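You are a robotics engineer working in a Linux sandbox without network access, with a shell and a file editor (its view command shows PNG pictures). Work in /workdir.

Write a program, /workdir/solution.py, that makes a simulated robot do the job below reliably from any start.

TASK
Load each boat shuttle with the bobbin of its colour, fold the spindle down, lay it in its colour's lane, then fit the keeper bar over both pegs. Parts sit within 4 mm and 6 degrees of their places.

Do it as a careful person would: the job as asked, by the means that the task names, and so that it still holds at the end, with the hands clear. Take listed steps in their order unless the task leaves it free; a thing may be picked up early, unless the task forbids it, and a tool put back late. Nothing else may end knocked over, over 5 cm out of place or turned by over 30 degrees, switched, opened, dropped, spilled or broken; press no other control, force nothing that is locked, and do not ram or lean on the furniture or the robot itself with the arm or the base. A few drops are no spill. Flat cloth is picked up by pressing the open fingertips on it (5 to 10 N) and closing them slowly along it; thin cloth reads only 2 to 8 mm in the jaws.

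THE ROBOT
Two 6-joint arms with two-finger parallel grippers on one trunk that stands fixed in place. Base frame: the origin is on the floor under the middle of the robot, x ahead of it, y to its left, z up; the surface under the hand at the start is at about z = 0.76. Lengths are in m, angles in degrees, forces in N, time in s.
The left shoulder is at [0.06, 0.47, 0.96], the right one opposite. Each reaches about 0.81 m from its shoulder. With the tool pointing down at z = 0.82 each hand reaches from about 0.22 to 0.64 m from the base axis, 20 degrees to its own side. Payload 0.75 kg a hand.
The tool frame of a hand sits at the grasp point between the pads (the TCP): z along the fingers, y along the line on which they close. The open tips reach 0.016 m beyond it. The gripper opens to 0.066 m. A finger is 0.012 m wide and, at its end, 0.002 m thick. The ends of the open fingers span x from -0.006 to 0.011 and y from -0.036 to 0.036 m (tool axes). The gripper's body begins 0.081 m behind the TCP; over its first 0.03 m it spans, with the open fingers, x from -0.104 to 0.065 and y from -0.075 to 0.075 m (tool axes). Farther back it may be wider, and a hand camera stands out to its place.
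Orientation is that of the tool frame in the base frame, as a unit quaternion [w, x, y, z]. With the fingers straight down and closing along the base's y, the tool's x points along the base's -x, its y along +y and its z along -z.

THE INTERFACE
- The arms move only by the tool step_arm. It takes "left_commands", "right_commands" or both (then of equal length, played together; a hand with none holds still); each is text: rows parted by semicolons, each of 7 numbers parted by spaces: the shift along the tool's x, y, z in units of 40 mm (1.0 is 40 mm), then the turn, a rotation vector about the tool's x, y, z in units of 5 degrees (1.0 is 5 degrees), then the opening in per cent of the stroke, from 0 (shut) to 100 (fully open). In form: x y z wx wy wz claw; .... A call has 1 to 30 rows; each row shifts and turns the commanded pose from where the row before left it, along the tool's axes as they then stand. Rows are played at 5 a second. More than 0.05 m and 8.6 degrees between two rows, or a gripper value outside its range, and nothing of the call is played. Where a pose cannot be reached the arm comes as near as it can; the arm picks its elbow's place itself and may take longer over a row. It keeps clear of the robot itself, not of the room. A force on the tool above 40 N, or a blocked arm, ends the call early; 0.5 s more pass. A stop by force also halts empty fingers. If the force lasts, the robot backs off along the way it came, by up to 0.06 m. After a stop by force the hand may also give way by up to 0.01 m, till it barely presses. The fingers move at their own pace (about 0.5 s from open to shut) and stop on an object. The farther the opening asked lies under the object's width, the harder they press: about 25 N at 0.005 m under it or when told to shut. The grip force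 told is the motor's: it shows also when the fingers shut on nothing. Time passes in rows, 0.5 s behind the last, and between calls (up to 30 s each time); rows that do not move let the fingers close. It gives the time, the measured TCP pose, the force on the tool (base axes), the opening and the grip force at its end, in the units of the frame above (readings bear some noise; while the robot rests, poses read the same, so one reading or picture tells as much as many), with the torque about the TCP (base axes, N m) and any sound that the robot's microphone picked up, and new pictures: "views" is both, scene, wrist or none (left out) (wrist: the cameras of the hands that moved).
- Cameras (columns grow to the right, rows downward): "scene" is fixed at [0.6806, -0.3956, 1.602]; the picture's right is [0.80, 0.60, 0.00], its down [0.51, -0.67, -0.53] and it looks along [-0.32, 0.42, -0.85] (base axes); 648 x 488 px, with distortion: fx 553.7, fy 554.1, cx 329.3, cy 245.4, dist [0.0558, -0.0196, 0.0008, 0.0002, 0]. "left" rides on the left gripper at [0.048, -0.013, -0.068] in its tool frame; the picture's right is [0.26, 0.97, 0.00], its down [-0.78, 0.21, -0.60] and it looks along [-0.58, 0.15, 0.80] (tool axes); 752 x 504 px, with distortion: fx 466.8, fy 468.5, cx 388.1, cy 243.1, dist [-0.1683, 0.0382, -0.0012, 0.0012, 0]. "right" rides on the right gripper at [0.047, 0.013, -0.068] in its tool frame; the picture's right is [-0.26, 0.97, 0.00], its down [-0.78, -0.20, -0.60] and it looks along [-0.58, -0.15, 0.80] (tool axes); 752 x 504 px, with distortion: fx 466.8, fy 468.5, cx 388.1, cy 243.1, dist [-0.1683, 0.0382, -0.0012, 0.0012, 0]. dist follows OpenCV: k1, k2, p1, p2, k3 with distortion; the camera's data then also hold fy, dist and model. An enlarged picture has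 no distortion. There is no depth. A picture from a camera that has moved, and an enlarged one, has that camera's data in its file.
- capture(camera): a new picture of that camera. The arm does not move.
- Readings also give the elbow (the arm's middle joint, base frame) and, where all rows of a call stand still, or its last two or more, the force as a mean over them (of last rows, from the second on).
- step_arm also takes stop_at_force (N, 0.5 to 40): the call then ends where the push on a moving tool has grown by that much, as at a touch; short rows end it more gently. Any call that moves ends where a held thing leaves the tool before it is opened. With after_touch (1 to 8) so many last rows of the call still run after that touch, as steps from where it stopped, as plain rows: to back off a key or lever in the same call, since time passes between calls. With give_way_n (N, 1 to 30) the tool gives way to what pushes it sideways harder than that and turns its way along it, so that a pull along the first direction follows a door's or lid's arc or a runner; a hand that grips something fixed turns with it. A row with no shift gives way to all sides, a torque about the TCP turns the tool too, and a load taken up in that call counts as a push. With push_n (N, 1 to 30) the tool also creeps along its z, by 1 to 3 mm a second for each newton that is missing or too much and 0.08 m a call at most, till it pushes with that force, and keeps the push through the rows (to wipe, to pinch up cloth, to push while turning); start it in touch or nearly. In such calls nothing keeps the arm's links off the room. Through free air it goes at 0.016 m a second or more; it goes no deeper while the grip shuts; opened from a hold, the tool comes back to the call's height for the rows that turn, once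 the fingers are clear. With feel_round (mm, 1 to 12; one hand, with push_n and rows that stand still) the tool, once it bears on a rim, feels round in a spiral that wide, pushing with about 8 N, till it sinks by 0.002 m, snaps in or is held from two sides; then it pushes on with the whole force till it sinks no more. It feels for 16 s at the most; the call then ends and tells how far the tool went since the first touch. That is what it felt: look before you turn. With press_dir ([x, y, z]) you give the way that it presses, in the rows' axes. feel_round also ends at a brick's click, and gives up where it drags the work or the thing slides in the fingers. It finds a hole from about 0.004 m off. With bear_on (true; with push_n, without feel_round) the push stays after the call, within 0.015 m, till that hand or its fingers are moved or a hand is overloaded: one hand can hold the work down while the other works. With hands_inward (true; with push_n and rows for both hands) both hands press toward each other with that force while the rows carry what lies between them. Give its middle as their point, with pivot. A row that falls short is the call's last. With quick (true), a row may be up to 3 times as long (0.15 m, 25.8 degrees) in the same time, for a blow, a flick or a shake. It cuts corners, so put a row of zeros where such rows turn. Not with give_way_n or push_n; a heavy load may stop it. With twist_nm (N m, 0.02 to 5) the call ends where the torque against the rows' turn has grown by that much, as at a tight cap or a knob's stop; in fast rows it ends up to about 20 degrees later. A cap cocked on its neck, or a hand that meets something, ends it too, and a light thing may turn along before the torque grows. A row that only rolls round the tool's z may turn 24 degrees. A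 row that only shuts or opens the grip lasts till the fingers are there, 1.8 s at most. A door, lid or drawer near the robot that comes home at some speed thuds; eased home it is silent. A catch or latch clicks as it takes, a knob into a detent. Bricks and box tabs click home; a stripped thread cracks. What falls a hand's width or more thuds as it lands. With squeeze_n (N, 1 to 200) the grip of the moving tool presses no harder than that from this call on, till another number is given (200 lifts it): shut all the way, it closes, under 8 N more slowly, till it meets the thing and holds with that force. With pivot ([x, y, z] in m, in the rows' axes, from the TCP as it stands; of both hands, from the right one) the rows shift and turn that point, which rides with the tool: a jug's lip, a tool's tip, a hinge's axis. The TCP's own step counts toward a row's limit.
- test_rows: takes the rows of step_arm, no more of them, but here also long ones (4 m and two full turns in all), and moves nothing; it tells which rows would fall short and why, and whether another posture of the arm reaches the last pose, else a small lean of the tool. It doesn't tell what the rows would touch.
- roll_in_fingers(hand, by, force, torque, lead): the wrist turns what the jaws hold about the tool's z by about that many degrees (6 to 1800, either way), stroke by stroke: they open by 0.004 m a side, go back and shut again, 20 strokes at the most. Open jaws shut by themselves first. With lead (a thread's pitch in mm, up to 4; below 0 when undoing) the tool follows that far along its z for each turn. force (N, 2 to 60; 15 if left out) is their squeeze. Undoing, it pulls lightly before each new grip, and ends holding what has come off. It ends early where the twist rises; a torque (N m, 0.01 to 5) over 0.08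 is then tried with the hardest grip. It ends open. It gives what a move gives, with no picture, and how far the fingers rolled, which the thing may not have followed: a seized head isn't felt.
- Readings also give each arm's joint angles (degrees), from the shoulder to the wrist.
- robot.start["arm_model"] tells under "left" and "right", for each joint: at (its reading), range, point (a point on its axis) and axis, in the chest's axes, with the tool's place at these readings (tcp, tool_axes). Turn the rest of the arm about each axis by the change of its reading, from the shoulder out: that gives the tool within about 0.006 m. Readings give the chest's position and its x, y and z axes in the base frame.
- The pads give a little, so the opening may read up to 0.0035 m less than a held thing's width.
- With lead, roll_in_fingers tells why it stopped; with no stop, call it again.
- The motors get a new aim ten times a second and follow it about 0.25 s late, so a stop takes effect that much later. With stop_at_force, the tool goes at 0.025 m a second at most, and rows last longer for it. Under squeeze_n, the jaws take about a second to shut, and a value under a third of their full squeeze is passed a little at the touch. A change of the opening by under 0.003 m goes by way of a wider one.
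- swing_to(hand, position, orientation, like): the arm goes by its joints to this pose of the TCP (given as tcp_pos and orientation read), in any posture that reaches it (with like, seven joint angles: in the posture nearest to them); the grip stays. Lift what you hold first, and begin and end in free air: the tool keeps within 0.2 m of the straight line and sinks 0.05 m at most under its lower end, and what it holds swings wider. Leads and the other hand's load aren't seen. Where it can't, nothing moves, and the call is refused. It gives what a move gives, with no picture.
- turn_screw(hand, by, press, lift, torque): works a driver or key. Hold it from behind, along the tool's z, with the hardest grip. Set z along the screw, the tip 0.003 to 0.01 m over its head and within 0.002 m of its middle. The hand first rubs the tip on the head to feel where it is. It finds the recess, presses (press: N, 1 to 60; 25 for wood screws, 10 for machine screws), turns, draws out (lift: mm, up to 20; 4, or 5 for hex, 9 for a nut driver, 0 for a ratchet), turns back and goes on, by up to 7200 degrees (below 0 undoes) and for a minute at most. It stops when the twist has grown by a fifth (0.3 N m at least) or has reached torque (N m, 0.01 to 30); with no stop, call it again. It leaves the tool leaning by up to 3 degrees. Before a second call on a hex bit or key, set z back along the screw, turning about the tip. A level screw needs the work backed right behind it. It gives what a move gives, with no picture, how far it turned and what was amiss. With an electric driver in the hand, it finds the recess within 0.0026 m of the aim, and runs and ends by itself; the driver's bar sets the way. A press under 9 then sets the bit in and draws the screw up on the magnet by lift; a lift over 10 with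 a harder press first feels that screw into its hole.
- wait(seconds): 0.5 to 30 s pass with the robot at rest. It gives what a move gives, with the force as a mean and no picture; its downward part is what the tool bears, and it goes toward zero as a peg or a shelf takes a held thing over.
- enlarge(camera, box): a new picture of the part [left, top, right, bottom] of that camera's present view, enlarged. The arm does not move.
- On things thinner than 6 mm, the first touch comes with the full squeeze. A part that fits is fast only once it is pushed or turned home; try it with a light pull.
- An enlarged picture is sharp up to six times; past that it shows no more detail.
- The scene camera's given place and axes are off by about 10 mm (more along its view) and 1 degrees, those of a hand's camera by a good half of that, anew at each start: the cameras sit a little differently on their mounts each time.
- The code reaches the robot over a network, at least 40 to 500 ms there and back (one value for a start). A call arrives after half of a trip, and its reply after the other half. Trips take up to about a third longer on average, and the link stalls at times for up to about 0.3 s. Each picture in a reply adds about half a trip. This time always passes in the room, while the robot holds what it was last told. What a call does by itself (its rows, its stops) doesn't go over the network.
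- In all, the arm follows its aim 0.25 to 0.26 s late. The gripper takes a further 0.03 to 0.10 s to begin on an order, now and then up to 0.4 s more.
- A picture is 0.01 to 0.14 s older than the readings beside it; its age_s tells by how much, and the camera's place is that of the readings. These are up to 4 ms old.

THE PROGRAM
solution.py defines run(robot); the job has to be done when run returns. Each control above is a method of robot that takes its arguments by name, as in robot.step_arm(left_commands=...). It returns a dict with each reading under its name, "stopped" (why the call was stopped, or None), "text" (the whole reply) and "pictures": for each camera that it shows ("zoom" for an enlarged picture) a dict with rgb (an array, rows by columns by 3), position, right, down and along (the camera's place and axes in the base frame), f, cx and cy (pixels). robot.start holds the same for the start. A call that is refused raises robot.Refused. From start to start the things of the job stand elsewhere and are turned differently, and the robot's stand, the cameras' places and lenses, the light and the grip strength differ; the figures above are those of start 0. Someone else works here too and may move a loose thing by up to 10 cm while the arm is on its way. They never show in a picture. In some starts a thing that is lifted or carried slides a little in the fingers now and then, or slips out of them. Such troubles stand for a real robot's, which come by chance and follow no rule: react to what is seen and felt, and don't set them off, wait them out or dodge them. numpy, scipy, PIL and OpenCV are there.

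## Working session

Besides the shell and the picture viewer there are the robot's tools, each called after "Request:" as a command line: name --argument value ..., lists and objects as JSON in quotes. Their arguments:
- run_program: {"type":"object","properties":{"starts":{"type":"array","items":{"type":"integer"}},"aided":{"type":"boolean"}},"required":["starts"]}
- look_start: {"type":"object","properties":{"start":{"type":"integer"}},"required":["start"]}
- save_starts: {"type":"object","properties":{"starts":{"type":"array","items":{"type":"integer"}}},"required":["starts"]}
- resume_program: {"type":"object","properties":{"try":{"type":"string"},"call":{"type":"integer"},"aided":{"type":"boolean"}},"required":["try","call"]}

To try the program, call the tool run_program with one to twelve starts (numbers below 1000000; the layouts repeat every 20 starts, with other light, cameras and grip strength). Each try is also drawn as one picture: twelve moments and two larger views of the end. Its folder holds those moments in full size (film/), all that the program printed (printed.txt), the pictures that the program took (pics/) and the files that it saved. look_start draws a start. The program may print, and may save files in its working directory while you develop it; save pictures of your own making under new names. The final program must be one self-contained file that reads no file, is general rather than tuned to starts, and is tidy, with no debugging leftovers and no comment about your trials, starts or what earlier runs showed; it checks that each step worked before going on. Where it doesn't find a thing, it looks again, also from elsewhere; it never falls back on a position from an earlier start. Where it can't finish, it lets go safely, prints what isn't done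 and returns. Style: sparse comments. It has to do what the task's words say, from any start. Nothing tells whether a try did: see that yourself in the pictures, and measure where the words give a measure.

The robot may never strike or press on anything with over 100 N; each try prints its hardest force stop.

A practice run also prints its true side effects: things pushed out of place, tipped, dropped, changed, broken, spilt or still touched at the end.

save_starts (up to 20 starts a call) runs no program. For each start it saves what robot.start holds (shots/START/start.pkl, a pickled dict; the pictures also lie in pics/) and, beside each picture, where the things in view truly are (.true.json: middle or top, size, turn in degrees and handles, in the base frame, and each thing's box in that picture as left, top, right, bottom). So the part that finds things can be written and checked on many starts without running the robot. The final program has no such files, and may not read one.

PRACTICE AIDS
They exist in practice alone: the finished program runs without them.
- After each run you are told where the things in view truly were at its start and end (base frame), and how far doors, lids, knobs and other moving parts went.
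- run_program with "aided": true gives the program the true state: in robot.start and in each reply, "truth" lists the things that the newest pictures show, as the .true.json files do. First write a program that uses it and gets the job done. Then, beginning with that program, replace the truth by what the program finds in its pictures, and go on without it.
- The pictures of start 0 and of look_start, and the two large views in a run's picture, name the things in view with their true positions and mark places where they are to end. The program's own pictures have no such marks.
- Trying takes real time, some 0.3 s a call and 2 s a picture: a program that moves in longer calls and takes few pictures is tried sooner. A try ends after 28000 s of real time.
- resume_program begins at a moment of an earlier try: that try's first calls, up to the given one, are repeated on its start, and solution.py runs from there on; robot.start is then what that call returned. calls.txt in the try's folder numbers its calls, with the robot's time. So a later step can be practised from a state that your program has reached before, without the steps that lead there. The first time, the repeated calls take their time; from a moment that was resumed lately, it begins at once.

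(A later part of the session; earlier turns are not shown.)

```bash
cd /workdir; cat dev/p3_view.py dev/p4_arm.py
```

```text
# ---------------------------------------------------------------- pictures

TINTS = ("teal", "purple", "yellow", "wood", "pale", "brown", "white")


def camera_pose(picture):
    axes = np.transpose([picture["right"], picture["down"], picture["along"]])
    return frame(picture["position"], Rotation.from_matrix(axes).as_matrix())


def tint_maps(hsv, tan):
    """How well each pixel has each of the TINTS, from -1 to 1. The hulls are paler than tan, the rack's saturation."""
    hue, saturation, value = cv2.split(hsv)
    lit = ramp(value, 0.04, 0.1)

    def tint(hues, saturations):
        return np.interp(hue, hues, (0, 1, 1, 0)) * np.interp(saturation, saturations, (0, 1, 1, 0)) * lit

    glare = ramp(value, .86, .94)
    burnt = ramp(saturation, .1, .05) * glare
    maps = (tint((155, 167, 192, 205), (.14, .26, 1, 2)),
            tint((275, 292, 330, 345), (.12, .22, 1, 2)),
            np.maximum(tint((37, 43, 60, 70), (.36, .5, 1, 2)), tint((48, 52, 62, 70), (.18, .28, 1, 2)) * glare),
            np.maximum(tint((24, 30, 50, 60), (.05, .13, .55, .7)) * ramp(value, .15, .3), burnt),
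            np.maximum(tint((28, 34, 66, 80), (.02, .06, tan - .1, tan - .04)) * ramp(value, .3, .45), burnt),
            tint((5, 14, 28, 33), (.18, .3, 1, 2)),
            ramp(saturation, .25, .15) * ramp(value, .35, .5))
    return np.array([cv2.GaussianBlur(2 * m - 1, (0, 0), 1) for m in maps], np.float32)


class View:
    """A picture. Poses are given in its camera's frame."""

    def __init__(self, picture, camera, arm_solids, tan=0.35):
        self.rgb = picture["rgb"].astype(np.float32) / 255
        self.camera = camera
        self.focal = np.array([picture["f"], picture.get("fy", picture["f"])])
        self.centre = np.array([picture["cx"], picture["cy"]])
        self.distortion = picture.get("dist", np.zeros(5))
        self.size = np.array(self.rgb.shape[1::-1])
        self.hsv = cv2.cvtColor(cv2.GaussianBlur(self.rgb, (0, 0), 0.8), cv2.COLOR_RGB2HSV)
        self.tints = tint_maps(self.hsv, tan)
        pixels = lattice(range(0, self.size[0], 12), range(0, self.size[1], 12), (0,))[:, :2]
        rays = carry(camera.pose, self.rays(pixels) * 3)
        covered = hidden(camera.pose[:3, 3], rays, arm_solids).reshape(-1, -(-self.size[1] // 12)).T
        self.tints *= 1 - cv2.resize(covered.astype(np.float32), self.size)

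    def project(self, points):
        k1, k2, p1, p2, _ = self.distortion
        x, y = (np.clip(points[..., k] / np.maximum(points[..., 2], MM), -1.5, 1.5) for k in (0, 1))
        r = x * x + y * y
        gain = 1 + r * (k1 + r * k2)
        return np.stack([x * gain + 2 * p1 * x * y + p2 * (r + 2 * x * x),
                         y * gain + 2 * p2 * x * y + p1 * (r + 2 * y * y)], -1) * self.focal + self.centre

    def rays(self, pixels):
        rays = np.c_[(pixels - self.centre) / self.focal, np.ones(len(pixels))]
        for _ in range(6):
            rays[:, :2] += (pixels - self.project(rays)) / self.focal
        return rays

    def shows(self, points):
        pixels = self.project(points)
        return (points[:, 2] > 20 * MM) & (pixels > 4).all(1) & (pixels < self.size - 5).all(1)

    def saturations(self, points):
        columns, rows = self.project(points[self.shows(points)]).astype(int).T
        return list(self.hsv[rows, columns, 1])

    def likeness(self, part, poses, solids=NOTHING):
        """How well the tints agree with the part at each pose, up to 1; but for what the solids hide of the first."""
        groups = list(part.probes())
        if not groups:
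            return np.ones(len(poses))
        points = np.concatenate([g[0] for g in groups]) * MM
        tints = np.concatenate([[TINTS.index(g[1])] * len(g[0]) for g in groups])
        weights = np.concatenate([[g[2]] * len(g[0]) for g in groups])
        axes, origins = poses[:, :3, :3], poses[:, :3, 3]
        if part.round:
            side = unit(np.cross(origins, axes[:, :, 2]))
            axes = np.stack([np.cross(side, axes[:, :, 2]), side, axes[:, :, 2]], 2)
        places = points @ axes.transpose(0, 2, 1) + origins[:, None]
        pixels = np.rint(self.project(places)).astype(int)
        inside = np.clip(pixels, 0, self.size - 1)
        values = self.tints[tints, inside[..., 1], inside[..., 0]] * (inside == pixels).all(2)
        return values @ (weights * ~hidden(np.zeros(3), places[0], solids)) / np.abs(weights).sum()

    def sift(self, part, poses, spread, count):
        """The likeliest few distinct poses, after climbing from the best of those given."""
        if not len(poses):
            return []
        poses = poses[np.argsort(-self.likeness(part, poses))[:60]]
        for scale in (1, 0.6, 0.35, 0.2):
            steps = DICE.multivariate_normal(np.zeros(6), spread * scale ** 2, (len(poses), 40))
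            steps[:, 0] = 0
            trials = poses[:, None] @ twists(steps.reshape(-1, 6)).reshape(len(poses), -1, 4, 4)
            scores = self.likeness(part, trials.reshape(-1, 4, 4)).reshape(len(poses), -1)
            poses = trials[np.arange(len(poses)), scores.argmax(1)]
        chosen = []
        for pose in poses[np.argsort(-scores.max(1))]:
            if all(length(pose[:3, 3] - other[:3, 3]) > 6 * MM for other in chosen):
                chosen.append(pose)
        return chosen[:count]

    def scatter(self, part, rest, count=25000):
        """Poses, resting like rest, that put some probe of the part on some pixel of that probe's tint."""
        groups = [g for g in part.probes() if g[2] == 1]
        eye, poses = self.camera.pose[:3, 3], [np.zeros((0, 4, 4))]
        for points, tint, _ in groups:
            rays = self.rays(DICE.permutation(np.argwhere(self.tints[TINTS.index(tint)] > 0))[:count, ::-1]) @ self.camera.pose[:3, :3].T
            rays /= np.maximum(-rays[:, 2:], 1e-6)
            rays = rays[(np.abs((eye + rays * (eye[2] - TABLE - 20 * MM))[:, :2] - (0.48, 0.1)) < (0.25, 0.62)).all(1)]
            if len(rays):
                share = count // len(groups)
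                trials = twists(np.outer(DICE.uniform(-np.pi, np.pi, share), np.r_[0, 0, 0, Z])) @ rest
                offsets = np.einsum("nij,nj->ni", trials[:, :3, :3], DICE.choice(points, share) * MM)
                trials[:, :3, 3] = eye + DICE.choice(rays, share) * (eye[2] - TABLE - rest[2, 3] - offsets[:, 2:]) - offsets
                poses.append(trials)
        return inverse(self.camera.pose) @ np.concatenate(poses)

    def outline(self, part, pose, solids):
        """Points, normals, tangents and contrasts of the part's edges that show."""
        rows = []
        for edge, contrast, shown in part.edges(inverse(pose)[:3, 3] / MM):
            weights = np.array(CONTRASTS[contrast.split()[-1]]) * (-1 if " " in contrast else 1)
            rows.append(np.c_[edge[0] * MM, edge[1], edge[2], np.tile(weights, (len(edge[0]), 1))][
                np.broadcast_to(shown, len(edge[0]))])
        rows = np.concatenate(rows)
        points = carry(pose, rows[:, :3])
        return np.split(rows[self.shows(points) & ~hidden(np.zeros(3), points, solids)], 4, 1)

    def trace(self, pose, outline, reach):
        """Looks across each edge point for the real edge: its place, its normal and whether it is there."""
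        points, normals, tangents, contrasts = outline
        pixels = self.project(carry(pose, points))
        along = unit(self.project(carry(pose, points + 1e-4 * tangents)) - pixels)
        across = along[:, ::-1] * (1, -1)
        across *= np.sign(np.sum((self.project(carry(pose, points + 1e-4 * normals)) - pixels) * across, 1))[:, None]
        steps = np.arange(-reach - 3, reach + 3.01, 0.5)
        grid = (pixels[:, None, None] + steps[:, None, None] * across[:, None, None]
                + np.arange(-2, 3)[:, None] * along[:, None, None]).astype(np.float32)
        samples = cv2.remap(self.rgb, grid.reshape(len(points), -1, 2), None, cv2.INTER_CUBIC,
                            borderMode=cv2.BORDER_REPLICATE)
        slopes = -2 * gaussian_filter1d(samples.reshape(*grid.shape[:3], 3).mean(2), 1.6, axis=1, order=1)
        strength = np.where(contrasts.any(1)[:, None], np.sum(slopes * contrasts[:, None], 2), 0.58 * length(slopes))
        peaks = (strength >= np.roll(strength, 1, 1)) & (strength > np.roll(strength, -1, 1)) & (np.abs(steps) <= reach)
        best = np.where(peaks, strength * np.exp(-0.8 * (steps / reach) ** 2), -1).argmax(1).clip(1, len(steps) - 2)
        before, peak, after = (strength[np.arange(len(points)), best + k] for k in (-1, 0, 1))
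        offsets = steps[best] + 0.25 * (before - after) / np.minimum(before - 2 * peak + after, -1e-9)
        return pixels + offsets[:, None] * across, across, peaks[np.arange(len(points)), best] & (peak > 0.01)

    def fit(self, part, guess, spread, solids, span=4):
        """Pulls the part's edges onto those in the picture, from up to span mm away."""
        error, prior = np.zeros(6), np.linalg.inv(spread)
        scale = self.focal[0] * MM / max(length(guess[:3, 3]), 0.08)
        for distance in [d for d in (18, 15, 12, 10, 8, 6.5, 5, 4, 3, 2, 1.2, 0.7, 0.7) if d <= span]:
            reach = max(distance * scale, min(4, 1.4 + 0.85 * distance))
            pose = guess @ twist(error)
            outline = self.outline(part, pose, solids)
            points = outline[0]
            if len(points) < 16:
                return Sighting(pose)
            pixels, across, there = self.trace(pose, outline, reach)
            for _ in range(3):
                pose = guess @ twist(error)
                misses = np.sum((pixels - self.project(carry(pose, points + 1e-5 * np.r_[[0 * X], np.eye(3)][:, None])))
                                * across, 2)
                pulls = (misses[0] - misses[1:]).T / 1e-5
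                change = np.c_[pulls, np.cross(points, pulls)]
                weights = there / (1 + (misses[0] / (0.25 * reach)) ** 2) / (0.25 * reach) ** 2 * min(1, 40 / len(points))
                information = change.T @ (change * weights[:, None])
                error += np.linalg.solve(information + prior, change.T @ (weights * misses[0]) - prior @ error)
        hits = there & (np.abs(misses[0]) < 0.35 * reach)
        return Sighting(guess @ twist(error), information, hits.sum(), len(hits))


class Sighting:
    """A fitted pose, with how many of the part's edge points were met."""

    def __init__(self, pose, information=np.zeros((6, 6)), hits=0, points=0):
        self.pose, self.hits, self.points = pose, hits, points
        self.share, self.score = hits / max(points, 1), hits - points / 2
        floor = doubt(0.12, 0.06) + block_diag(np.outer(*[inverse(pose)[:3, 3] * 0.002] * 2), np.zeros((3, 3)))
        values, vectors = np.linalg.eigh(np.linalg.solve(np.eye(6) + information @ floor, information))
        self.weight = np.sqrt(np.maximum(values, 0))[:, None] * vectors.T


# ---------------------------------------------------------------- arms

JOINTS = [0, 1, 3, 4, 5, 6]
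OPEN = 66


class Linkage(Node):
    """An arm's six joints. Its state is their zero offsets."""
    play = np.diag((np.array([1, 1, 1, 3, 3, 3]) * DEG) ** 2)

    def __init__(self, belief, model, chest):
        super().__init__(belief, self.play, Node(belief, doubt(9, 0.05)))
        self.zero = np.radians(model["at"])[JOINTS]
        self.limits = np.radians(model["range"])[JOINTS]
        self.axes = unit(np.array(model["axis"])[JOINTS])
        self.pivots = np.array(model["point"])[JOINTS] + chest
        self.end = frame(model["tcp"] + chest, Rotation.from_matrix(np.transpose(model["tool_axes"])).as_matrix())
        self.offsets, self.angles = np.zeros(6), self.zero
        self.correct(np.zeros(6))

    def chain(self, angles):
        """Tool pose, joint axes and joint places of the ideal arm."""
        pose, axes, pivots = np.eye(4), [], []
        for axis, pivot, angle in zip(self.axes, self.pivots, angles - self.zero):
            axes.append(pose[:3, :3] @ axis)
            pivots.append(carry(pose, pivot))
            rotation = turn(axis * angle)
            pose = pose @ frame(pivot - rotation @ pivot, rotation)
        return pose @ self.end, np.array(axes), np.array(pivots)

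    def jacobian(self, angles):
        pose, axes, pivots = self.chain(angles)
        return pose, np.r_[np.cross(axes, pose[:3, 3] - pivots).T, axes.T]

    def screws(self, angles):
        _, axes, pivots = self.chain(angles)
        return np.r_[np.cross(pivots, axes).T, axes.T]

    def own_sway(self):
        return adjoint(self.parent.pose) @ self.screws(self.angles + self.offsets)

    def correct(self, error):
        self.offsets = self.offsets + error
        self.local = self.chain(self.angles + self.offsets)[0]

    def read(self, angles, tool):
        """Takes the joint readings, refined by the finer reading of the tool's pose."""
        pose, jacobian = self.jacobian(angles)
        trust = np.r_[[1 / (0.07 * MM)] * 3, [1 / (0.05 * DEG)] * 3]
        rows = np.r_[jacobian * trust[:, None], np.eye(6) / (0.04 * DEG)]
        self.angles = angles + np.linalg.lstsq(rows, np.r_[gap(tool, pose) * trust, np.zeros(6)], rcond=None)[0]
        self.correct(np.zeros(6))

    def tool_at(self, angles):
        return self.parent.pose @ self.chain(angles + self.offsets)[0]

    def solve(self, goal, angles):
        """Joint readings that put the real tool at the goal, or None."""
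        goal, angles = inverse(self.parent.pose) @ goal, angles + self.offsets
        for _ in range(20):
            pose, jacobian = self.jacobian(angles)
            error = gap(goal, pose)
            if np.abs(error).max() < 1e-5:
                angles = (angles - self.offsets + np.pi) % (2 * np.pi) - np.pi
                return angles if self.slack(angles) > 0 else None
            step = np.linalg.solve(jacobian.T @ jacobian + 1e-5 * np.eye(6), jacobian.T @ error)
            angles = angles + step / max(1, np.abs(step).max() / 0.5)
        return None

    def slack(self, angles):
        """How far the posture is from joint limits, a straight elbow and a straight wrist."""
        return min((angles - self.limits[:, 0]).min() - 4 * DEG, (self.limits[:, 1] - angles).min() - 4 * DEG,
                   angles[2] - 24 * DEG, angles[4] - 14 * DEG)


class Lag:
    """How far each joint trails its aim: a rigid drift of the commanded pose, friction and sag."""

    def __init__(self, linkage):
        self.linkage = linkage
        self.state = np.r_[np.zeros(6), .3, .65, .46, .2, .2, .3, 0, 0, -.2, 0, 0, 0] * DEG
        self.covariance = np.diag((np.repeat([0, 0.12, 0.25], 6) * DEG) ** 2)
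        self.upset(0.5)

    def upset(self, degrees):
        screws = self.linkage.screws(self.linkage.angles) * degrees * DEG
        self.covariance[:6, :6] += screws @ screws.T

    def terms(self, angles, ways):
        return np.c_[np.linalg.inv(self.linkage.screws(angles)), np.diag(ways), np.eye(6)]

    def lead(self, angles, ways=np.zeros(6)):
        return self.terms(angles, ways) @ self.state

    def learn(self, aim, ways):
        self.covariance += np.diag((np.repeat([0, 0.04, 0.07], 6) * DEG) ** 2)
        self.upset(0.02)
        rows = self.terms(self.linkage.angles, ways)[ways != 0]
        misses = np.clip((aim - self.linkage.angles)[ways != 0] - rows @ self.state, -2 * DEG, 2 * DEG)
        noise = np.eye(len(rows)) * (0.15 * DEG) ** 2
        gain = np.linalg.solve(rows @ self.covariance @ rows.T + noise, rows @ self.covariance).T
        self.state += gain @ misses
        self.covariance -= gain @ rows @ self.covariance


def finger_solids(opening):
    y = opening / 2
    finger = np.array([wedge((-13, 15, y, y + 14, -14), (-6, 7, y, y + 2, 16)),
                       wedge((-26, 27, y, y + 30, -62), (-13, 15, y, y + 14, -14)),
                       block(12, 32, y, y + 34, -62, -35)])
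    return np.r_[finger, finger * (1, -1, 1)]


def link_solid(start, end, radius):
    axes = Rotation.align_vectors([end - start], [Z])[0].as_matrix()
    return carry(frame(start, axes), post(0, radius, 0, length(end - start) / MM))


class Arm:
    def __init__(self, robot, belief, side):
        self.robot, self.side, start = robot, side, robot.start
        self.linkage = Linkage(belief, start["arm_model"][side], np.array(start["chest position"]))
        self.tool = Node(belief, doubt(0, 0), self.linkage)
        self.read(start)
        mount = inverse(self.tool.pose) @ camera_pose(start["pictures"][side])
        self.camera = Node(belief, doubt(7, 0.7), self.tool, mount)
        y = mount[1, 3] / MM
        self.body = np.array([block(38, 72, y - 17, y + 17, -86, -52), block(-35, 65, -75, 75, -135, -81),
                              block(-104, -35, -40, 40, -170, -95), block(-45, 45, -45, 45, -245, -135)])
        self.home = self.aim = self.angles
        self.lag = Lag(self.linkage)
        self.claw = 100

    @property
    def angles(self):
        return self.linkage.angles

    def read(self, reply):
        self.reply = reply
        axes = Rotation.from_quat(np.roll(reply[self.side + "_orientation"], -1)).as_matrix()
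        self.linkage.read(np.radians(reply[self.side + "_joint angles"])[JOINTS], frame(reply[self.side + "_tcp_pos"], axes))
        self.tool.reset(self.linkage, np.eye(4), doubt(0.15, 0.04))
        self.opening = reply[self.side + "_grip_width"] / MM

    def distrust(self, boost):
        self.linkage.loosen(self.linkage.play * boost / 25)
        self.linkage.parent.loosen(doubt(2, 0) * boost)
        self.camera.loosen(doubt(1.5, 0.15) * boost)

    def solids(self, angles=None, opening=None):
        """Six solids for the fingers, four for the hand and two for the arm, in the base frame."""
        angles = self.angles if angles is None else angles
        tool, _, pivots = self.linkage.chain(angles + self.linkage.offsets)
        hand = carry(tool, np.r_[finger_solids(self.opening if opening is None else opening), self.body])
        links = [link_solid(pivots[2], pivots[4], 40), link_solid(pivots[1], pivots[2], 45)]
        return carry(self.linkage.parent.pose, np.r_[hand, links])

    def blinds(self):
        """What the fingers hide from their own camera."""
        return np.r_[self.solids()[[0, 3]], self.solids(opening=self.opening + 9)[[1, 2, 4, 5]]]

    def line(self, goals, angles=None):
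        """Postures along straight lines through the tool poses, or None."""
        path = [self.angles if angles is None else angles]
        for goal in goals:
            start = self.linkage.tool_at(path[-1])
            way = gap(goal, start)
            count = int(max(length(way[:3]) / (15 * MM), length(way[3:]) / (5 * DEG))) + 1
            for share in np.arange(1, count + 1) / count:
                pose = frame(start[:3, 3] + share * way[:3], turn(share * way[3:]) @ start[:3, :3])
                angles = self.linkage.solve(pose, path[-1])
                if angles is None or np.abs(angles - path[-1]).max() > 25 * DEG:
                    return None
                path.append(angles)
        return path

    def posture(self, goal):
        """Joint readings for the goal with the elbow up and the wrist bent down, or None."""
        wrist = carry(goal, (0, 0, -0.2)) - self.linkage.pivots[1]
        if length(wrist) > 0.62:
            return None
        seed = self.home + np.r_[(heading(wrist) - heading(self.linkage.end[:3, 3] - self.linkage.pivots[1]))
                                 * np.sign(self.linkage.axes[0, 2]), np.zeros(5)]
        seed[5] += untwist(inverse(self.linkage.tool_at(seed)) @ goal)[5] * np.sign(self.linkage.axes[5] @ self.linkage.end[:3, 2])
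        return self.linkage.solve(goal, seed)

    def paced(self, path, pace):
        """The path in rows of at most pace mm, with a gentle start and end."""
        poses = [self.linkage.chain(angles)[0] for angles in path]
        steps = [max(length(gap(b, a)[:3]) / (pace * MM), length(gap(b, a)[3:]) / (pace * 0.2 * DEG),
                     np.abs(qb - qa).max() / (pace * 0.2 * DEG))
                 for a, b, qa, qb in zip(poses, poses[1:], path, path[1:])]
        marks = np.r_[0, np.cumsum(steps)]
        speeds = np.ones(int(marks[-1] + 1.5))
        speeds[[0, -1]] = 0.5
        times = np.cumsum(speeds) / speeds.sum() * marks[-1]
        return np.transpose([np.interp(times, marks, joint) for joint in np.transpose(path)])

    def follow(self, path, pace=32, free=True):
        """Moves along the postures. Each joint is led by its lag, which is learnt in free air."""
        aims, last, ways = [], self.angles, np.zeros(6)
        for angles in self.paced(path, pace):
            moving = np.abs(angles - last) > 0.05 * DEG
            ways, last = np.where(moving, np.sign(angles - last), ways), np.where(moving, angles, last)
            aims.append(angles + self.lag.lead(angles, ways))
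        self.play(aims)
        if free and ways.any():
            self.lag.learn(self.aim, ways)

    def play(self, aims, views="none"):
        steps, last = [], self.aim
        for aim in aims:
            way = gap(self.linkage.chain(aim)[0], self.linkage.chain(last)[0])
            count = int(max(length(way[:3]) / (44 * MM), length(way[3:]) / (7.5 * DEG))) + 1
            steps += list(np.linspace(last, aim, count + 1)[1:])
            last = aim
        for first in range(0, len(steps), 30):
            batch = steps[first:first + 30]
            poses = [self.linkage.chain(angles)[0] for angles in [self.aim, *batch]]
            rows = [gap(inverse(a) @ b, np.eye(4)) / np.repeat([40 * MM, 5 * DEG], 3) for a, b in zip(poses, poses[1:])]
            text = ";".join(" ".join(f"{value:.5f}" for value in (*row, self.claw)) for row in rows)
            self.read(self.robot.step_arm(**{self.side + "_commands": text}, views=views))
            self.aim = batch[-1]
            if self.reply["stopped"]:
                self.aim = self.angles + self.lag.lead(self.angles)
                self.lag.upset(1)
                raise Setback(f"the {self.side} arm stopped: {self.reply['stopped']}")

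    def go(self, *goals, pace=20, free=True):
        path = self.line(goals)
        if path is None:
            raise Setback(f"the {self.side} arm cannot reach")
        self.follow(path, pace, free)

    def creep(self, goal, points, free=True):
        """A short move that takes the points to their places and leaves the jerky wrist joints at rest."""
        angles, used, weights = self.angles.copy(), [0, 1, 2, 5][:2 + len(points)], (1, 1, 0.2)
        for _ in range(3):
            _, axes, pivots = self.linkage.chain(angles + self.linkage.offsets)
            places = carry(self.linkage.tool_at(angles), points)
            change = np.cross(axes[used, None], places - pivots[used, None]) * weights
            wanted = (carry(goal, points) - places) * weights
            angles[used] += np.linalg.lstsq(change.reshape(len(used), -1).T, wanted.ravel(), rcond=None)[0]
        self.follow([self.angles, angles], 5, free)

    def miss(self, goal, points):
        """Offsets, in mm, of points that ride on the tool from where they would be at the goal."""
        return (carry(self.tool.pose, points) - carry(goal, points)) / MM

    def settle(self, goal, tolerance, points=((0, 0, 0),), tries=5):
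        """Nudges till the points are within tolerance (mm) across, and nearly so in height."""
        for _ in range(tries):
            misses = self.miss(goal, points)
            if length(gap(goal, self.tool.pose)[3:]) > 2.5 * DEG or length(misses).max() > 10:
                self.go(goal)
            elif length(misses[:, :2]).max() > tolerance or abs(misses[:, 2].mean()) > 1.3 * tolerance:
                self.creep(goal, points)
            else:
                return

    def open_to(self, opening):
        """The fingers go to this opening (mm) with the next move."""
        self.claw = np.clip(100 * opening / OPEN, 0, 100)

    def grip(self, opening):
        self.open_to(opening)
        self.play([self.aim] * 2)
```

```bash
cd /workdir; cat dev/p5_world.py dev/p6_plan.py
```

```text
# ---------------------------------------------------------------- what is where

class World:
    def __init__(self, robot):
        self.robot, self.belief = robot, Belief()
        self.arms = [Arm(robot, self.belief, side) for side in ("left", "right")]
        overview = robot.start["pictures"]["scene"]
        self.scene_camera = Node(self.belief, doubt((8, 8, 16), 1), local=camera_pose(overview))
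        self.overview = View(overview, self.scene_camera, self.arm_solids(self.scene_camera))
        self.rack, self.bar = Rack(self.belief), Bar(self.belief)
        self.shuttles, self.spindles, self.bobbins = (
            {colour: kind(self.belief, colour) for colour in COLOURS} for kind in (Shuttle, Spindle, Bobbin))
        self.loose = [self.rack, *self.shuttles.values(), *self.bobbins.values(), self.bar]
        self.parts = self.loose + list(self.spindles.values())
        self.fixtures, self.bench, self.upset = [], [], False
        self.tans = {camera: [0.35] for camera in (self.scene_camera, *(arm.camera for arm in self.arms))}

    def holder(self, part):
        return next((arm for arm in self.arms if part.rides_on(arm.tool)), None)

    def load_of(self, arm):
        return next((part for part in self.loose if part.parent is arm.tool), None)

    def is_seated(self, part):
        if not (part.found and self.rack.found) or self.holder(part):
            return False
        marks = lattice((-part.half, part.half), (-part.width / 2, part.width / 2), (0,)) * MM
        errors = [carry(inverse(self.rack.pose @ seat) @ part.pose, marks) - marks for seat in self.rack.seats(part)]
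        return any((np.abs(error) / MM < part.leeway).all() for error in errors)

    def solids_but(self, part):
        """Of all that is known and does not ride on the part."""
        solids = [carry(p.pose, p.solids) for p in self.parts if p.found and not p.rides_on(part)]
        return np.concatenate([NOTHING, *solids, *self.fixtures])

    def arm_solids(self, camera):
        return np.concatenate([arm.blinds() if camera is arm.camera else arm.solids() for arm in self.arms])

    # ------------------------------------------------------------ changes of hold

    def clamp(self, part, arm):
        """The pads centre the part and square it; it can still slide and turn between them."""
        local = inverse(arm.tool.pose) @ part.pose @ inverse(part.lying)
        across = unit(np.cross(local[:3, 2], np.cross(Y, local[:3, 2]))) if part.round else local[:3, 1] * np.sign(local[1, 1])
        local = spin(np.cross(across, Y)) @ local
        local[1, 3] = 0
        local = local @ part.lying
        part.fallen = False
        part.reset(arm.tool, local, seen_from(local, doubt((1.5, 0.3, 1.5), (0.5, 2.5, 0.5))))
        part.play = seen_from(local, doubt((4, 0.3, 4), (0.5, 7, 0.5)))

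    def leave(self, part, base=None):
        part.attach(base, part.free_play / 4)
        part.play = part.free_play

    def thread(self, bobbin, spindle):
        bobbin.play = doubt((0.5, 0.5, 3), (0.5, 0.5, 0))
        bobbin.reset(spindle, shift(z=spindle.collar), bobbin.play)

    def discover(self, part, pose):
        """Starts a part afresh: flat on the table, or loosely placed if other things lie under it."""
        rest = min(part.rests, key=lambda rest: abs(abs(rest[2, 2]) - abs(pose[2, 2])) + abs(TABLE + rest[2, 3] - pose[2, 3]))
        standing = rest[2, 2] > 0.5
        level = spin(Z * heading(pose[:3, 2 if part.round and not standing else 0])) @ rest
        level[:3, 3] = *pose[:2, 3], TABLE + rest[2, 3]
        part.placed, part.play = True, part.free_play
        if part.round:
            part.reset(None, level, doubt((30, 30, 8 if part.fallen else 3), (3, 3, 0)) if standing else doubt((8, 30, 30), (20, 6, 0)))
        elif part is not self.rack and room(carry(level, part.skin) * (1, 1, 0) + Z * (TABLE + 8 * MM), self.solids_but(part)) < -4 * MM:
            part.reset(None, level, seen_from(part.lying, doubt((30, 30, 15), (10, 6, 20))))
        else:
            level[2, 3] = TABLE + part.lying[2, 3]
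            part.reset(None, level, seen_from(part.lying, doubt((30, 30, 1), (0.5, 0.5, 20))))
            part.play = seen_from(part.lying, doubt((6, 6, 0.5), (0.4, 0.4, 4)))
        if not self.upset:
            self.bench.append(carry(level, part.skin)[:, :2])
        if isinstance(part, Shuttle) and not self.spindles[part.colour].placed:
            spindle = self.spindles[part.colour]
            spindle.placed, spindle.parent = True, part
            spindle.set_angle(0, 0.3)

    # ------------------------------------------------------------ taking pictures

    def glance(self, arm, *wanted, witnessed=()):
        arm.play([arm.aim], views="wrist")
        return self.study(arm.reply["pictures"][arm.side], arm.camera, wanted, witnessed)

    def scan(self, *wanted):
        return self.study(self.robot.capture(camera="scene")["pictures"]["scene"], self.scene_camera, wanted)

    def zoom(self, points, *wanted):
        """Enlarges the scene picture round the points."""
        pixels = self.overview.project(carry(inverse(self.scene_camera.pose), points))
        size = self.overview.size
        half = size / 2 * np.clip(((np.ptp(pixels, axis=0) + 30) / size).max(), 1 / 6, 1)
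        middle = np.clip((pixels.min(0) + pixels.max(0)) / 2, half, size - half)
        box = [int(value) for value in (*(middle - half), *(middle + half))]
        return self.study(self.robot.enlarge(camera="scene", box=box)["pictures"]["zoom"], self.scene_camera, wanted)

    def inspect(self, *parts):
        return self.zoom(np.concatenate([carry(part.pose, part.skin) for part in parts]), *parts)

    # ------------------------------------------------------------ reading them

    def study(self, picture, camera, wanted, witnessed=()):
        """Updates all parts in the picture, hunts for those wanted, and gives the sightings by part.
        Witnessed are the sightings that the scene camera has just had."""
        view, seen = View(picture, camera, self.arm_solids(camera), np.median(self.tans[camera])), {}
        parts = [part for part in self.parts if part in self.loose or part in wanted]
        for part in sorted(parts, key=lambda part: part not in wanted and part is not self.rack):
            witness = witnessed[part] if part in witnessed and not self.holder(part) else None
            sighting = self.locate(view, part, part in wanted, witness is not None)
            if sighting and self.accept(camera, part, sighting, part in wanted, witness, seen):
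                seen[part] = sighting
            if witness or part in seen:
                part.missed = False
        if self.rack in seen and not self.upset:
            self.tans[camera] += view.saturations(carry(seen[self.rack].pose, self.rack.margins * MM))
        return seen

    def locate(self, view, part, wanted, vouched):
        others = [carry(p.pose, p.solids) for p in self.parts if p.found and p is not part]
        solids = carry(inverse(view.camera.pose), np.concatenate(others + [self.arm_solids(view.camera)]))
        best = self.track(view, part, solids) if part.found else None
        if vouched:
            best = best or self.track(view, part, solids, doubt(9, 2))
        elif wanted and part.parent is None and (best.share < 0.8 if best else part.missed or not part.found):
            best = self.hunt(view, part, solids, best.score + 8 if best else 0) or best
        return best if best and best.hits >= (16 if wanted else 40) else None

    def surprises(self, sighting, part, camera):
        return self.belief.surprise(part, camera, sighting.pose, sighting.weight) > 30

    def accept(self, camera, part, sighting, wanted, witness, seen):
        """A surprise means that the part or its base has moved or, if the scene camera denies that, that the arm is ill calibrated."""
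        for boost in (1, 4, 16):
            if not self.surprises(sighting, part, camera):
                break
            if witness and sighting.share < 0.8 or not wanted and (sighting.hits < 60 or camera is not self.scene_camera):
                return False
            for other in self.parts:
                if part.rides_on(other) and other not in seen:
                    other.loosen(other.play * boost)
            if witness:
                self.belief.observe(part, self.scene_camera, witness.pose, witness.weight)
                next(arm for arm in self.arms if arm.camera is camera).distrust(boost)
        self.belief.observe(part, camera, sighting.pose, sighting.weight)
        return True

    def track(self, view, part, solids, more=0):
        """Looks near the expected place. A part that should show there and does not is marked as missed."""
        expected, spread = inverse(view.camera.pose) @ part.pose, self.belief.spread(part, view.camera) + more
        showing = len(view.outline(part, expected, solids)[0])
        if showing < 16:
            return None
        play, wide = spread + part.play / 2 + doubt(0.5, 0.2), 2 * spread + part.play
        best = self.best_fit(view, part, [(expected, 4)], play, solids)
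        if best is None or best.share < 0.9:
            draws = expected @ twists(DICE.multivariate_normal(np.zeros(6), wide, 3000))
            guesses = [(part.without_spin(pose, expected), span) for pose in view.sift(part, draws, wide / 12, 2)
                       for span in {4, max(4, np.sqrt(wide.diagonal()[:3].max()) * 1.2 / MM)}]
            other = self.best_fit(view, part, guesses + [(expected @ move, 4) for move in part.lookalikes()], play, solids)
            if best is None or other is not None and other.score > best.score + 4:
                best = other
        if best and (best.share < 0.75 or best.hits < part.edge_count / 5) and self.surprises(best, part, view.camera):
            best = None
        if best is None and showing > part.edge_count / 2:
            part.missed = True
        return best

    def hunt(self, view, part, solids, least):
        """Looks all over the picture for a fit that scores over least; for a part that may have fallen, also overturned."""
        before, finds, spread = part.quarter, {}, doubt(4, 2)
        for quarter in part.quarters if part.fallen else (0,):
            part.quarter, likeness = quarter, 0.5 if quarter else 0.3
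            guesses = []
            for rest in part.rests:
                propped = rest[2, 3] > part.rests[0][2, 3]
                steps = seen_from(rest, doubt((4, 4, 2), 2) if propped else doubt((4, 4, 0.5), (0.3, 0.3, 2)))
                guesses += view.sift(part, view.scatter(part, rest), steps, 4)
            best = self.best_fit(view, part, itertools.product([guess @ flip for guess in guesses for flip in part.flips], (4, 10)),
                                 spread, solids, likeness)
            if best:
                best = self.best_fit(view, part, [(best.pose @ move, 4) for move in (np.eye(4), *part.lookalikes())], spread, solids, likeness)
            if best and best.score > least and best.hits >= 0.35 * part.edge_count and not (
                    quarter and room(carry(view.camera.pose @ best.pose, part.skin), self.solids_but(part)) < -6 * MM):
                finds[quarter] = best
        part.quarter = max(finds, key=lambda quarter: finds[quarter].score, default=before)
        if not finds:
            return None
        self.discover(part, view.camera.pose @ finds[part.quarter].pose)
        expected = inverse(view.camera.pose) @ part.pose
        return view.fit(part, part.without_spin(finds[part.quarter].pose, expected), spread, solids)

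    def best_fit(self, view, part, guesses, spread, solids, likeness=None):
        """Near the expected place, edges that fit well count even if the tints are off."""
        def is_good(sighting):
            if likeness is None and sighting.share > 0.85 and sighting.hits > part.edge_count / 2:
                return True
            return sighting.share > 0.6 and view.likeness(part, sighting.pose[None], solids)[0] > (likeness or 0.05)

        sightings = [view.fit(part, guess, spread, solids, span) for guess, span in guesses]
        return max(filter(is_good, sightings), key=lambda sighting: sighting.score, default=None)


# ---------------------------------------------------------------- keeping clear

class Surroundings:
    """What an arm, with all that it holds, has to keep clear of. Distances are in mm."""

    def __init__(self, world, arm, spared=()):
        self.arm = arm
        parts = [p for p in world.parts if p.found and not any(p.rides_on(s) for s in (arm.tool, *spared))]
        others = [other.solids() for other in world.arms if other is not arm]
        self.solids = np.concatenate([carry(p.pose, p.solids) for p in parts] + others + world.fixtures)
        self.points = np.concatenate([carry(p.pose, p.skin) for p in parts] + [s.reshape(-1, 3) for s in others]
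                                     + [skin(solids) for solids in world.fixtures])
        self.load = [carry(inverse(arm.tool.pose) @ p.pose, p.solids) for p in world.parts if p.rides_on(arm.tool)]

    def distances(self, solids):
        corners = solids.reshape(-1, 3)
        near = ((self.points > corners.min(0) - 0.04) & (self.points < corners.max(0) + 0.04)).all(1)
        return min(room(self.points[near], solids), room(corners, self.solids), corners[:, 2].min() - TABLE) / MM

    def clearance(self, angles, opening=None):
        """For the fingers and for the rest of the arm."""
        solids = self.arm.solids(angles, opening)
        return self.distances(solids[:6]), min(self.distances(solids[6:]), (solids[6:, :, 2].min() - TABLE) / MM - 15)

    def least(self, angles):
        load = [self.distances(carry(self.arm.linkage.tool_at(angles), solids)) for solids in self.load]
        return min(*self.clearance(angles), *load)

    def route(self, goal):
        """The lowest clear way to the posture: up by the shoulder, across and down."""
        def tool(angles):
            return self.arm.linkage.tool_at(angles)

        def footprint(angles):
            return carry(tool(angles), lattice((-60, 60), (-20, 20), (0,)) * MM)[:, :2] / MM

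        def needed(angles):
            """Only close to its ends may the way be as tight as they are."""
            return min(tight + 0.3 * max(0, length(footprint(angles) - marks).max() - 12) for marks, tight in ends)

        start = self.arm.angles
        ends = [(footprint(angles), self.least(angles) - 2) for angles in (start, goal)]
        for margin, lift in itertools.product((20, 8), (0, 15, 30, 50, 75, 110, 150, 200, 260)):
            top = min(tool(start)[2, 3], tool(goal)[2, 3]) / MM + lift
            corners = [start, *(angles - max(0, top - tool(angles)[2, 3] / MM) / 8 * DEG * np.eye(6)[1] for angles in (start, goal)), goal]
            path = [start] + [angles for a, b in zip(corners, corners[1:])
                              for angles in np.linspace(a, b, int(np.abs(b - a).max() / (2 * DEG)) + 2)[1:]]
            if all(self.least(angles) >= min(margin, needed(angles)) for angles in DICE.permutation(path)):
                return path
        raise Setback(f"the {self.arm.side} arm finds no clear way")
```

```bash
cd /workdir; cat dev/p7_job.py
```

```text
# ---------------------------------------------------------------- handling

def backed(tool, distance=55):
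    """The pose from which the tool comes in."""
    return frame(unit(Z - tool[:3, 2]) * distance * MM) @ tool


class Hands:
    """Getting about, looking, taking and leaving."""

    def __init__(self, robot):
        self.robot, self.world = robot, World(robot)
        self.left, self.right = self.world.arms
        self.calibrated, self.whim = [], 0

    # ------------------------------------------------------------ getting about

    def travel(self, arm, tool):
        angles = arm.posture(tool)
        if angles is None:
            raise Setback(f"the {arm.side} arm cannot reach")
        arm.follow(Surroundings(self.world, arm).route(angles), 20 if self.world.load_of(arm) else 32)

    def park(self, but=None):
        for arm in self.world.arms:
            shoulder = arm.linkage.pivots[1]
            spot = frame((shoulder[0] + 0.22, shoulder[1], TABLE + 0.28)) @ pointing(0)
            if arm is not but and length(gap(spot, arm.tool.pose)[:3]) > 40 * MM:
                self.travel(arm, spot)

    def cost(self, around, tool, opening, lift, margin=0):
        """How awkward a tool pose is, with the ways to it from behind and from lift mm above; infinite if it can't be had."""
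        arm = around.arm
        angles = arm.posture(tool) if tool[2, 2] < -0.3 else None
        if angles is None:
            return np.inf
        postures = angles, arm.linkage.solve(raised(tool, lift), angles), arm.posture(backed(tool))
        if any(posture is None for posture in postures):
            return np.inf
        fingers, body = around.clearance(angles, opening)
        if fingers < 0.5 + margin or body < 4 + margin:
            return np.inf
        slack = min(map(arm.linkage.slack, postures)) / DEG
        blind = hidden(self.world.scene_camera.pose[:3, 3], raised(tool, -40)[None, :3, 3], arm.solids(angles, opening))[0]
        return max(0, 20 - slack) + 2 * max(0, 4 - fingers) + max(0, 18 - body) + 6 * blind + abs(angles[5]) + abs(angles[3])

    def choose(self, arm, part, goals, lift):
        """The best grasp for taking the part and setting it at one of the goals, or None. Whim varies the choice."""
        around = Surroundings(self.world, arm, [part])
        options = [(penalty + DICE.uniform(0, self.whim) + self.cost(around, part.pose @ grasp, part.opening, 50), grasp)
                   for penalty, grasp in part.grasps()]
        least, best = np.inf, None
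        for cost, grasp in sorted(options, key=lambda option: option[0]):
            if cost >= least:
                break
            cost += min(self.cost(around, goal @ grasp, part.width + 8, lift) for goal in goals)
            if cost < least:
                least, best = cost, grasp
        return best

    def best_seat(self, arm, part, base, seats, lift):
        """The seat on base that the arm can best bring the held part to."""
        around = Surroundings(self.world, arm)
        costs = [self.cost(around, base.pose @ seat @ inverse(part.local), part.width + 5, lift, -2) for seat in seats]
        if np.isinf(min(costs)):
            self.put_away(arm)
            raise Setback(f"the {part.name} cannot be brought to its place as it was held")
        return seats[np.argmin(costs)]

    # ------------------------------------------------------------ finding things

    def aim_camera(self, arm, point, swing=0, tilt=0):
        """Turns the hand camera on a point, if it can; swing is the view's turn away from the arm's direction."""
        self.park(but=arm)
        ray = np.array((0.35, -0.35, 1) if self.world.load_of(arm) else (0, -0.2, 1))
        target = carry(arm.camera.local, unit(ray) * 0.26)
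        around = Surroundings(self.world, arm)
        for share, lean in itertools.product((1, 0.5), (0, 12, -12, 24, 36)):
            azimuth = heading(point - arm.linkage.pivots[1]) + share * swing * DEG
            tool = frame(point) @ pointing(azimuth, (tilt + lean) * DEG) @ inverse(frame(target))
            angles = arm.posture(tool)
            if angles is not None and around.least(angles) > 30 and tool[2, 3] > TABLE + 0.12:
                self.travel(arm, tool)
                return True
        return False

    def look_at(self, point, parts):
        arm = min(self.world.arms, key=lambda arm: length(point - arm.linkage.pivots[1]))
        if not self.world.load_of(arm):
            arm.open_to(OPEN)
        return self.world.glance(arm, *parts) if self.aim_camera(arm, point) else {}

    def calibrate(self, arm):
        """Shows the hand camera, from several sides, parts that the scene camera has just seen."""
        world = self.world
        if arm in self.calibrated:
            return
        self.find(world.rack)
        near = min((part for part in world.loose if part.found and part is not world.bar and not world.holder(part)),
                   key=lambda part: length(part.pose[:3, 3] - arm.linkage.pivots[1]))
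        arm.open_to(OPEN)
        for part, swing, tilt in ((world.rack, 0, 10), (world.rack, 70, -10), (world.rack, -60, 0),
                                  (near, 0, 0), (near, 70, -10), (near, -60, 15)):
            if self.aim_camera(arm, part.pose[:3, 3], swing, tilt):
                world.glance(arm, part, witnessed=world.scan(part))
        self.calibrated.append(arm)

    def looks(self, parts):
        """Ever more thorough looks for the parts; each gives those that it shows."""
        world = self.world

        def known():
            return (part for part in list(parts) if part in parts and part.found)

        for part in known():
            yield world.inspect(*[p for p in known() if length(p.pose[:3, 3] - part.pose[:3, 3]) < 0.12])
        self.park()
        yield world.scan(*parts)
        for part in known():
            yield world.inspect(part)
        for part in known():
            yield self.look_at(part.pose[:3, 3], parts)
        for part in parts:
            if part.parent is not None and not world.holder(part):
                world.leave(part)
            part.missed = True
        self.park()
        spots = lattice((0.36, 0.54), (0.08, -0.1, 0.26, -0.28, 0.44), (TABLE,))
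        for spot in spots:
            yield world.zoom(spot + lattice((-0.16, 0.16), (-0.16, 0.16), (0,)), *parts)
        for spot in spots[np.argsort(spots[:, 1])]:
            yield self.look_at(spot, parts)

    def find(self, *parts):
        missing = list(parts)
        for seen in itertools.chain([{}], self.looks(missing)):
            missing[:] = [part for part in missing if part not in seen]
            if not missing:
                return
        for part in missing:
            part.lose()
        raise Setback("cannot find the " + " or the ".join(part.name for part in missing))

    def watch(self, arm, *parts):
        """Looks with both cameras, and stops if a part is not where it should show."""
        seen = self.world.inspect(*parts)
        seen |= self.world.glance(arm, *parts, witnessed=seen)
        for part in parts:
            if part.missed and part not in seen and not self.world.holder(part):
                raise Setback(f"the {part.name} is not where it was")
        self.check_hold(arm)
        return seen

    # ------------------------------------------------------------ taking and leaving

    def check_hold(self, arm):
        part = self.world.load_of(arm)
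        if part is not None and arm.opening < part.width - 6:
            self.world.leave(part)
            part.lose()
            raise Setback(f"the {part.name} slipped out of the fingers")

    def pick(self, arm, part, base, seats, lift):
        """Takes the part so that it can be brought to one of the seats on base."""
        world = self.world
        self.calibrate(arm)
        self.park(but=arm)
        for _ in range(4):
            grasp = self.choose(arm, part, [base.pose @ seat for seat in seats], lift)
            if grasp is None:
                raise Setback(f"the {arm.side} hand finds no grasp on the {part.name}")
            planned = part.pose @ grasp
            arm.open_to(part.opening)
            self.travel(arm, backed(planned))
            if part not in self.watch(arm, part):
                raise Setback(f"the {part.name} does not show")
            if length(carry(part.pose @ grasp, np.eye(3) * 0.08) - carry(planned, np.eye(3) * 0.08)).max() < 10 * MM:
                break
        else:
            raise Setback(f"the {part.name} does not stay put")
        self.calibrated.remove(arm)
        arm.go(backed(part.pose @ grasp, 25), part.pose @ grasp, pace=14)
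        world.glance(arm, part)
        if length(arm.miss(part.pose @ grasp, [0 * X]))[0] > 10:
            raise Setback(f"the fingers did not get round the {part.name}")
        arm.settle(part.pose @ grasp, 1.3, tries=3)
        arm.grip(0)
        if not -5 < arm.opening - part.width < 2.5:
            arm.grip(part.opening)
            world.leave(part)
            part.lose()
            raise Setback(f"the fingers missed the {part.name}")
        self.calibrated.append(arm)
        if part.round:
            if part.pose[2, 2] > 0.9 and part.pose[2, 3] > TABLE + 5 * MM:
                world.fixtures.append(carry(frame((*part.pose[:2, 3], TABLE)), [post(0, 4, 0, 38), post(0, 25, 0, 12)]))
            if grasp[2, 2] > 0:
                part.local = part.local @ part.reversal
        world.clamp(part, arm)
        arm.go(raised(arm.tool.pose, 45 if part.round else 32), pace=12, free=False)
        world.glance(arm, part)
        self.check_hold(arm)

    def take(self, part, base, seats, lift):
        """Gets the part upright into the left hand, with the right one's help if need be."""
        self.find(*[p for p in (base, part) if not self.world.holder(p)])
        self.set_upright(part)
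        self.park(but=self.left)
        if part.parent is not self.left.tool:
            if self.world.holder(part) or self.choose(self.left, part, [base.pose @ seat for seat in seats], lift) is None:
                self.pass_over(part)
            self.pick(self.left, part, base, seats, lift)
        return self.best_seat(self.left, part, base, seats, lift)

    def set_upright(self, part):
        for _ in range(4):
            if part.quarter:
                self.turn_up(part)
        if part.quarter:
            raise Setback(f"the {part.name} stays overturned")

    def turn_up(self, part):
        """Lets an overturned part topple on the table, by a quarter turn."""
        arm = self.world.holder(part)
        if arm is None:
            arm = self.right if self.choose(self.left, part, [part.pose], 40) is None else self.left
            self.pick(arm, part, part, [np.eye(4)], 40)
        self.set_down(arm, part, self.table_spots(part, part.toppling()))
        part.lose()
        self.find(part)

    def pass_over(self, part):
        """The right hand sets the part on the rack, where both hands reach."""
        rack, spots = self.world.rack, self.rack_spots(part)
        if not spots:
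            raise Setback(f"the left hand finds no grasp on the {part.name}")
        if part.parent is not self.right.tool:
            self.pick(self.right, part, rack, spots, 40)
        self.set_down(self.right, part, [rack.pose @ spot for spot in spots])
        self.park(but=self.left)
        self.find(part)

    def rack_spots(self, part, colours=COLOURS):
        """A bobbin stands in an empty lane of these colours; the bar lies on the laid shuttles."""
        world, rack = self.world, self.world.rack
        laid = [colour for colour in COLOURS if world.is_seated(world.shuttles[colour])]
        if not rack.found or isinstance(part, Shuttle) or part.quarter:
            return []
        if part.round:
            return [shift(rack.lanes[colour], y, rack.floor) @ spin(Z * azimuth * DEG)
                    for colour in colours if colour not in laid for y in (-60, 60) for azimuth in range(0, 360, 45)]

        def is_borne(spot):
            points = carry(spot, np.outer(np.arange(-100, 101, 4), X) * MM) / MM
            borne = (np.abs(points[:, :1] - [rack.lanes[colour] for colour in laid]) < 13).any(1) & (np.abs(points[:, 1]) < 75)
            return borne[:19].any() and borne[-19:].any() and room(carry(spot, part.skin), rack.solids[1:]) > 10 * MM

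        return list(filter(is_borne, [shift(x, y, rack.floor + 26.4) @ spin(Z * yaw * DEG)
                                      for x in (-56, -28, 0, 28, 56) for y in (-35, 0, 35) for yaw in range(0, 360, 15)]))

    def table_spots(self, part, rest):
        """Free places amid those where parts first lay."""
        bench, solids = ConvexHull(np.concatenate(self.world.bench)), self.world.solids_but(part)
        places = lattice(*[np.arange(low, high, 0.025) for low, high in zip(bench.min_bound, bench.max_bound)], (TABLE,))
        spots = [frame(place) @ spin(Z * yaw * DEG) @ rest for place in places for yaw in range(0, 360, 30)]

        def depth(points):
            return -(points.reshape(-1, 3)[:, :2] @ bench.equations[:, :2].T + bench.equations[:, 2]).max()

        return [spot for spot in spots if depth(spot[:3, 3]) > 45 * MM and depth(carry(spot, part.solids)) > 0
                and room(carry(spot, part.skin), solids) > 15 * MM]

    def set_down(self, arm, part, *choices):
        """Leaves the part at the handiest spot of the first list that has one."""
        self.park(but=arm)
        around = Surroundings(self.world, arm)
        for spots in choices:
            costs = [self.cost(around, raised(spot @ inverse(part.local), 7), part.width + 9, 40)
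                     + 40 * length(spot[:3, 3] - self.left.linkage.pivots[1]) for spot in spots]
            if min(costs, default=np.inf) < np.inf:
                break
        else:
            raise Setback(f"there is no room to set the {part.name} down")
        spot = spots[np.argmin(costs)]
        self.travel(arm, raised(spot @ inverse(part.local), 30))
        self.watch(arm, part)
        arm.go(raised(spot @ inverse(part.local), 6), pace=12)
        arm.go(raised(spot @ inverse(part.local), -0.5), pace=5, free=False)
        self.release(arm, part)

    def put_away(self, arm):
        part = self.world.load_of(arm)
        on_rack = [self.world.rack.pose @ spot for spot in self.rack_spots(part, [part.colour])]
        self.set_down(arm, part, on_rack, self.table_spots(part, part.lying))

    def release(self, arm, part, base=None):
        """If one finger lies over the part, the hand first draws off level, which helps the part to topple."""
        self.check_hold(arm)
        arm.grip(part.width + 9)
        self.world.leave(part, base)
        if abs(arm.tool.pose[2, 1]) > 0.5:
            arm.go(frame(-35 * MM * unit(arm.tool.pose[:3, 2] * (1, 1, 0))) @ arm.tool.pose, pace=7)
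        arm.go(backed(arm.tool.pose, 50), pace=14)

    def recover(self):
        """Gets the hands clear and looks at everything anew."""
        world = self.world
        world.upset = True
        for arm in world.arms:
            with suppress(Setback):
                self.check_hold(arm)
            part = world.load_of(arm)
            for height in (100, 60, 30):
                away = raised(arm.tool.pose, height) if part else backed(arm.tool.pose, height)
                if arm.tool.pose[2, 3] < TABLE + 0.19 and arm.line([away]):
                    arm.go(away, pace=12, free=False)
                    break
        self.park()
        world.scan(*world.loose)
        for spindle in world.spindles.values():
            spindle.missed = True
```

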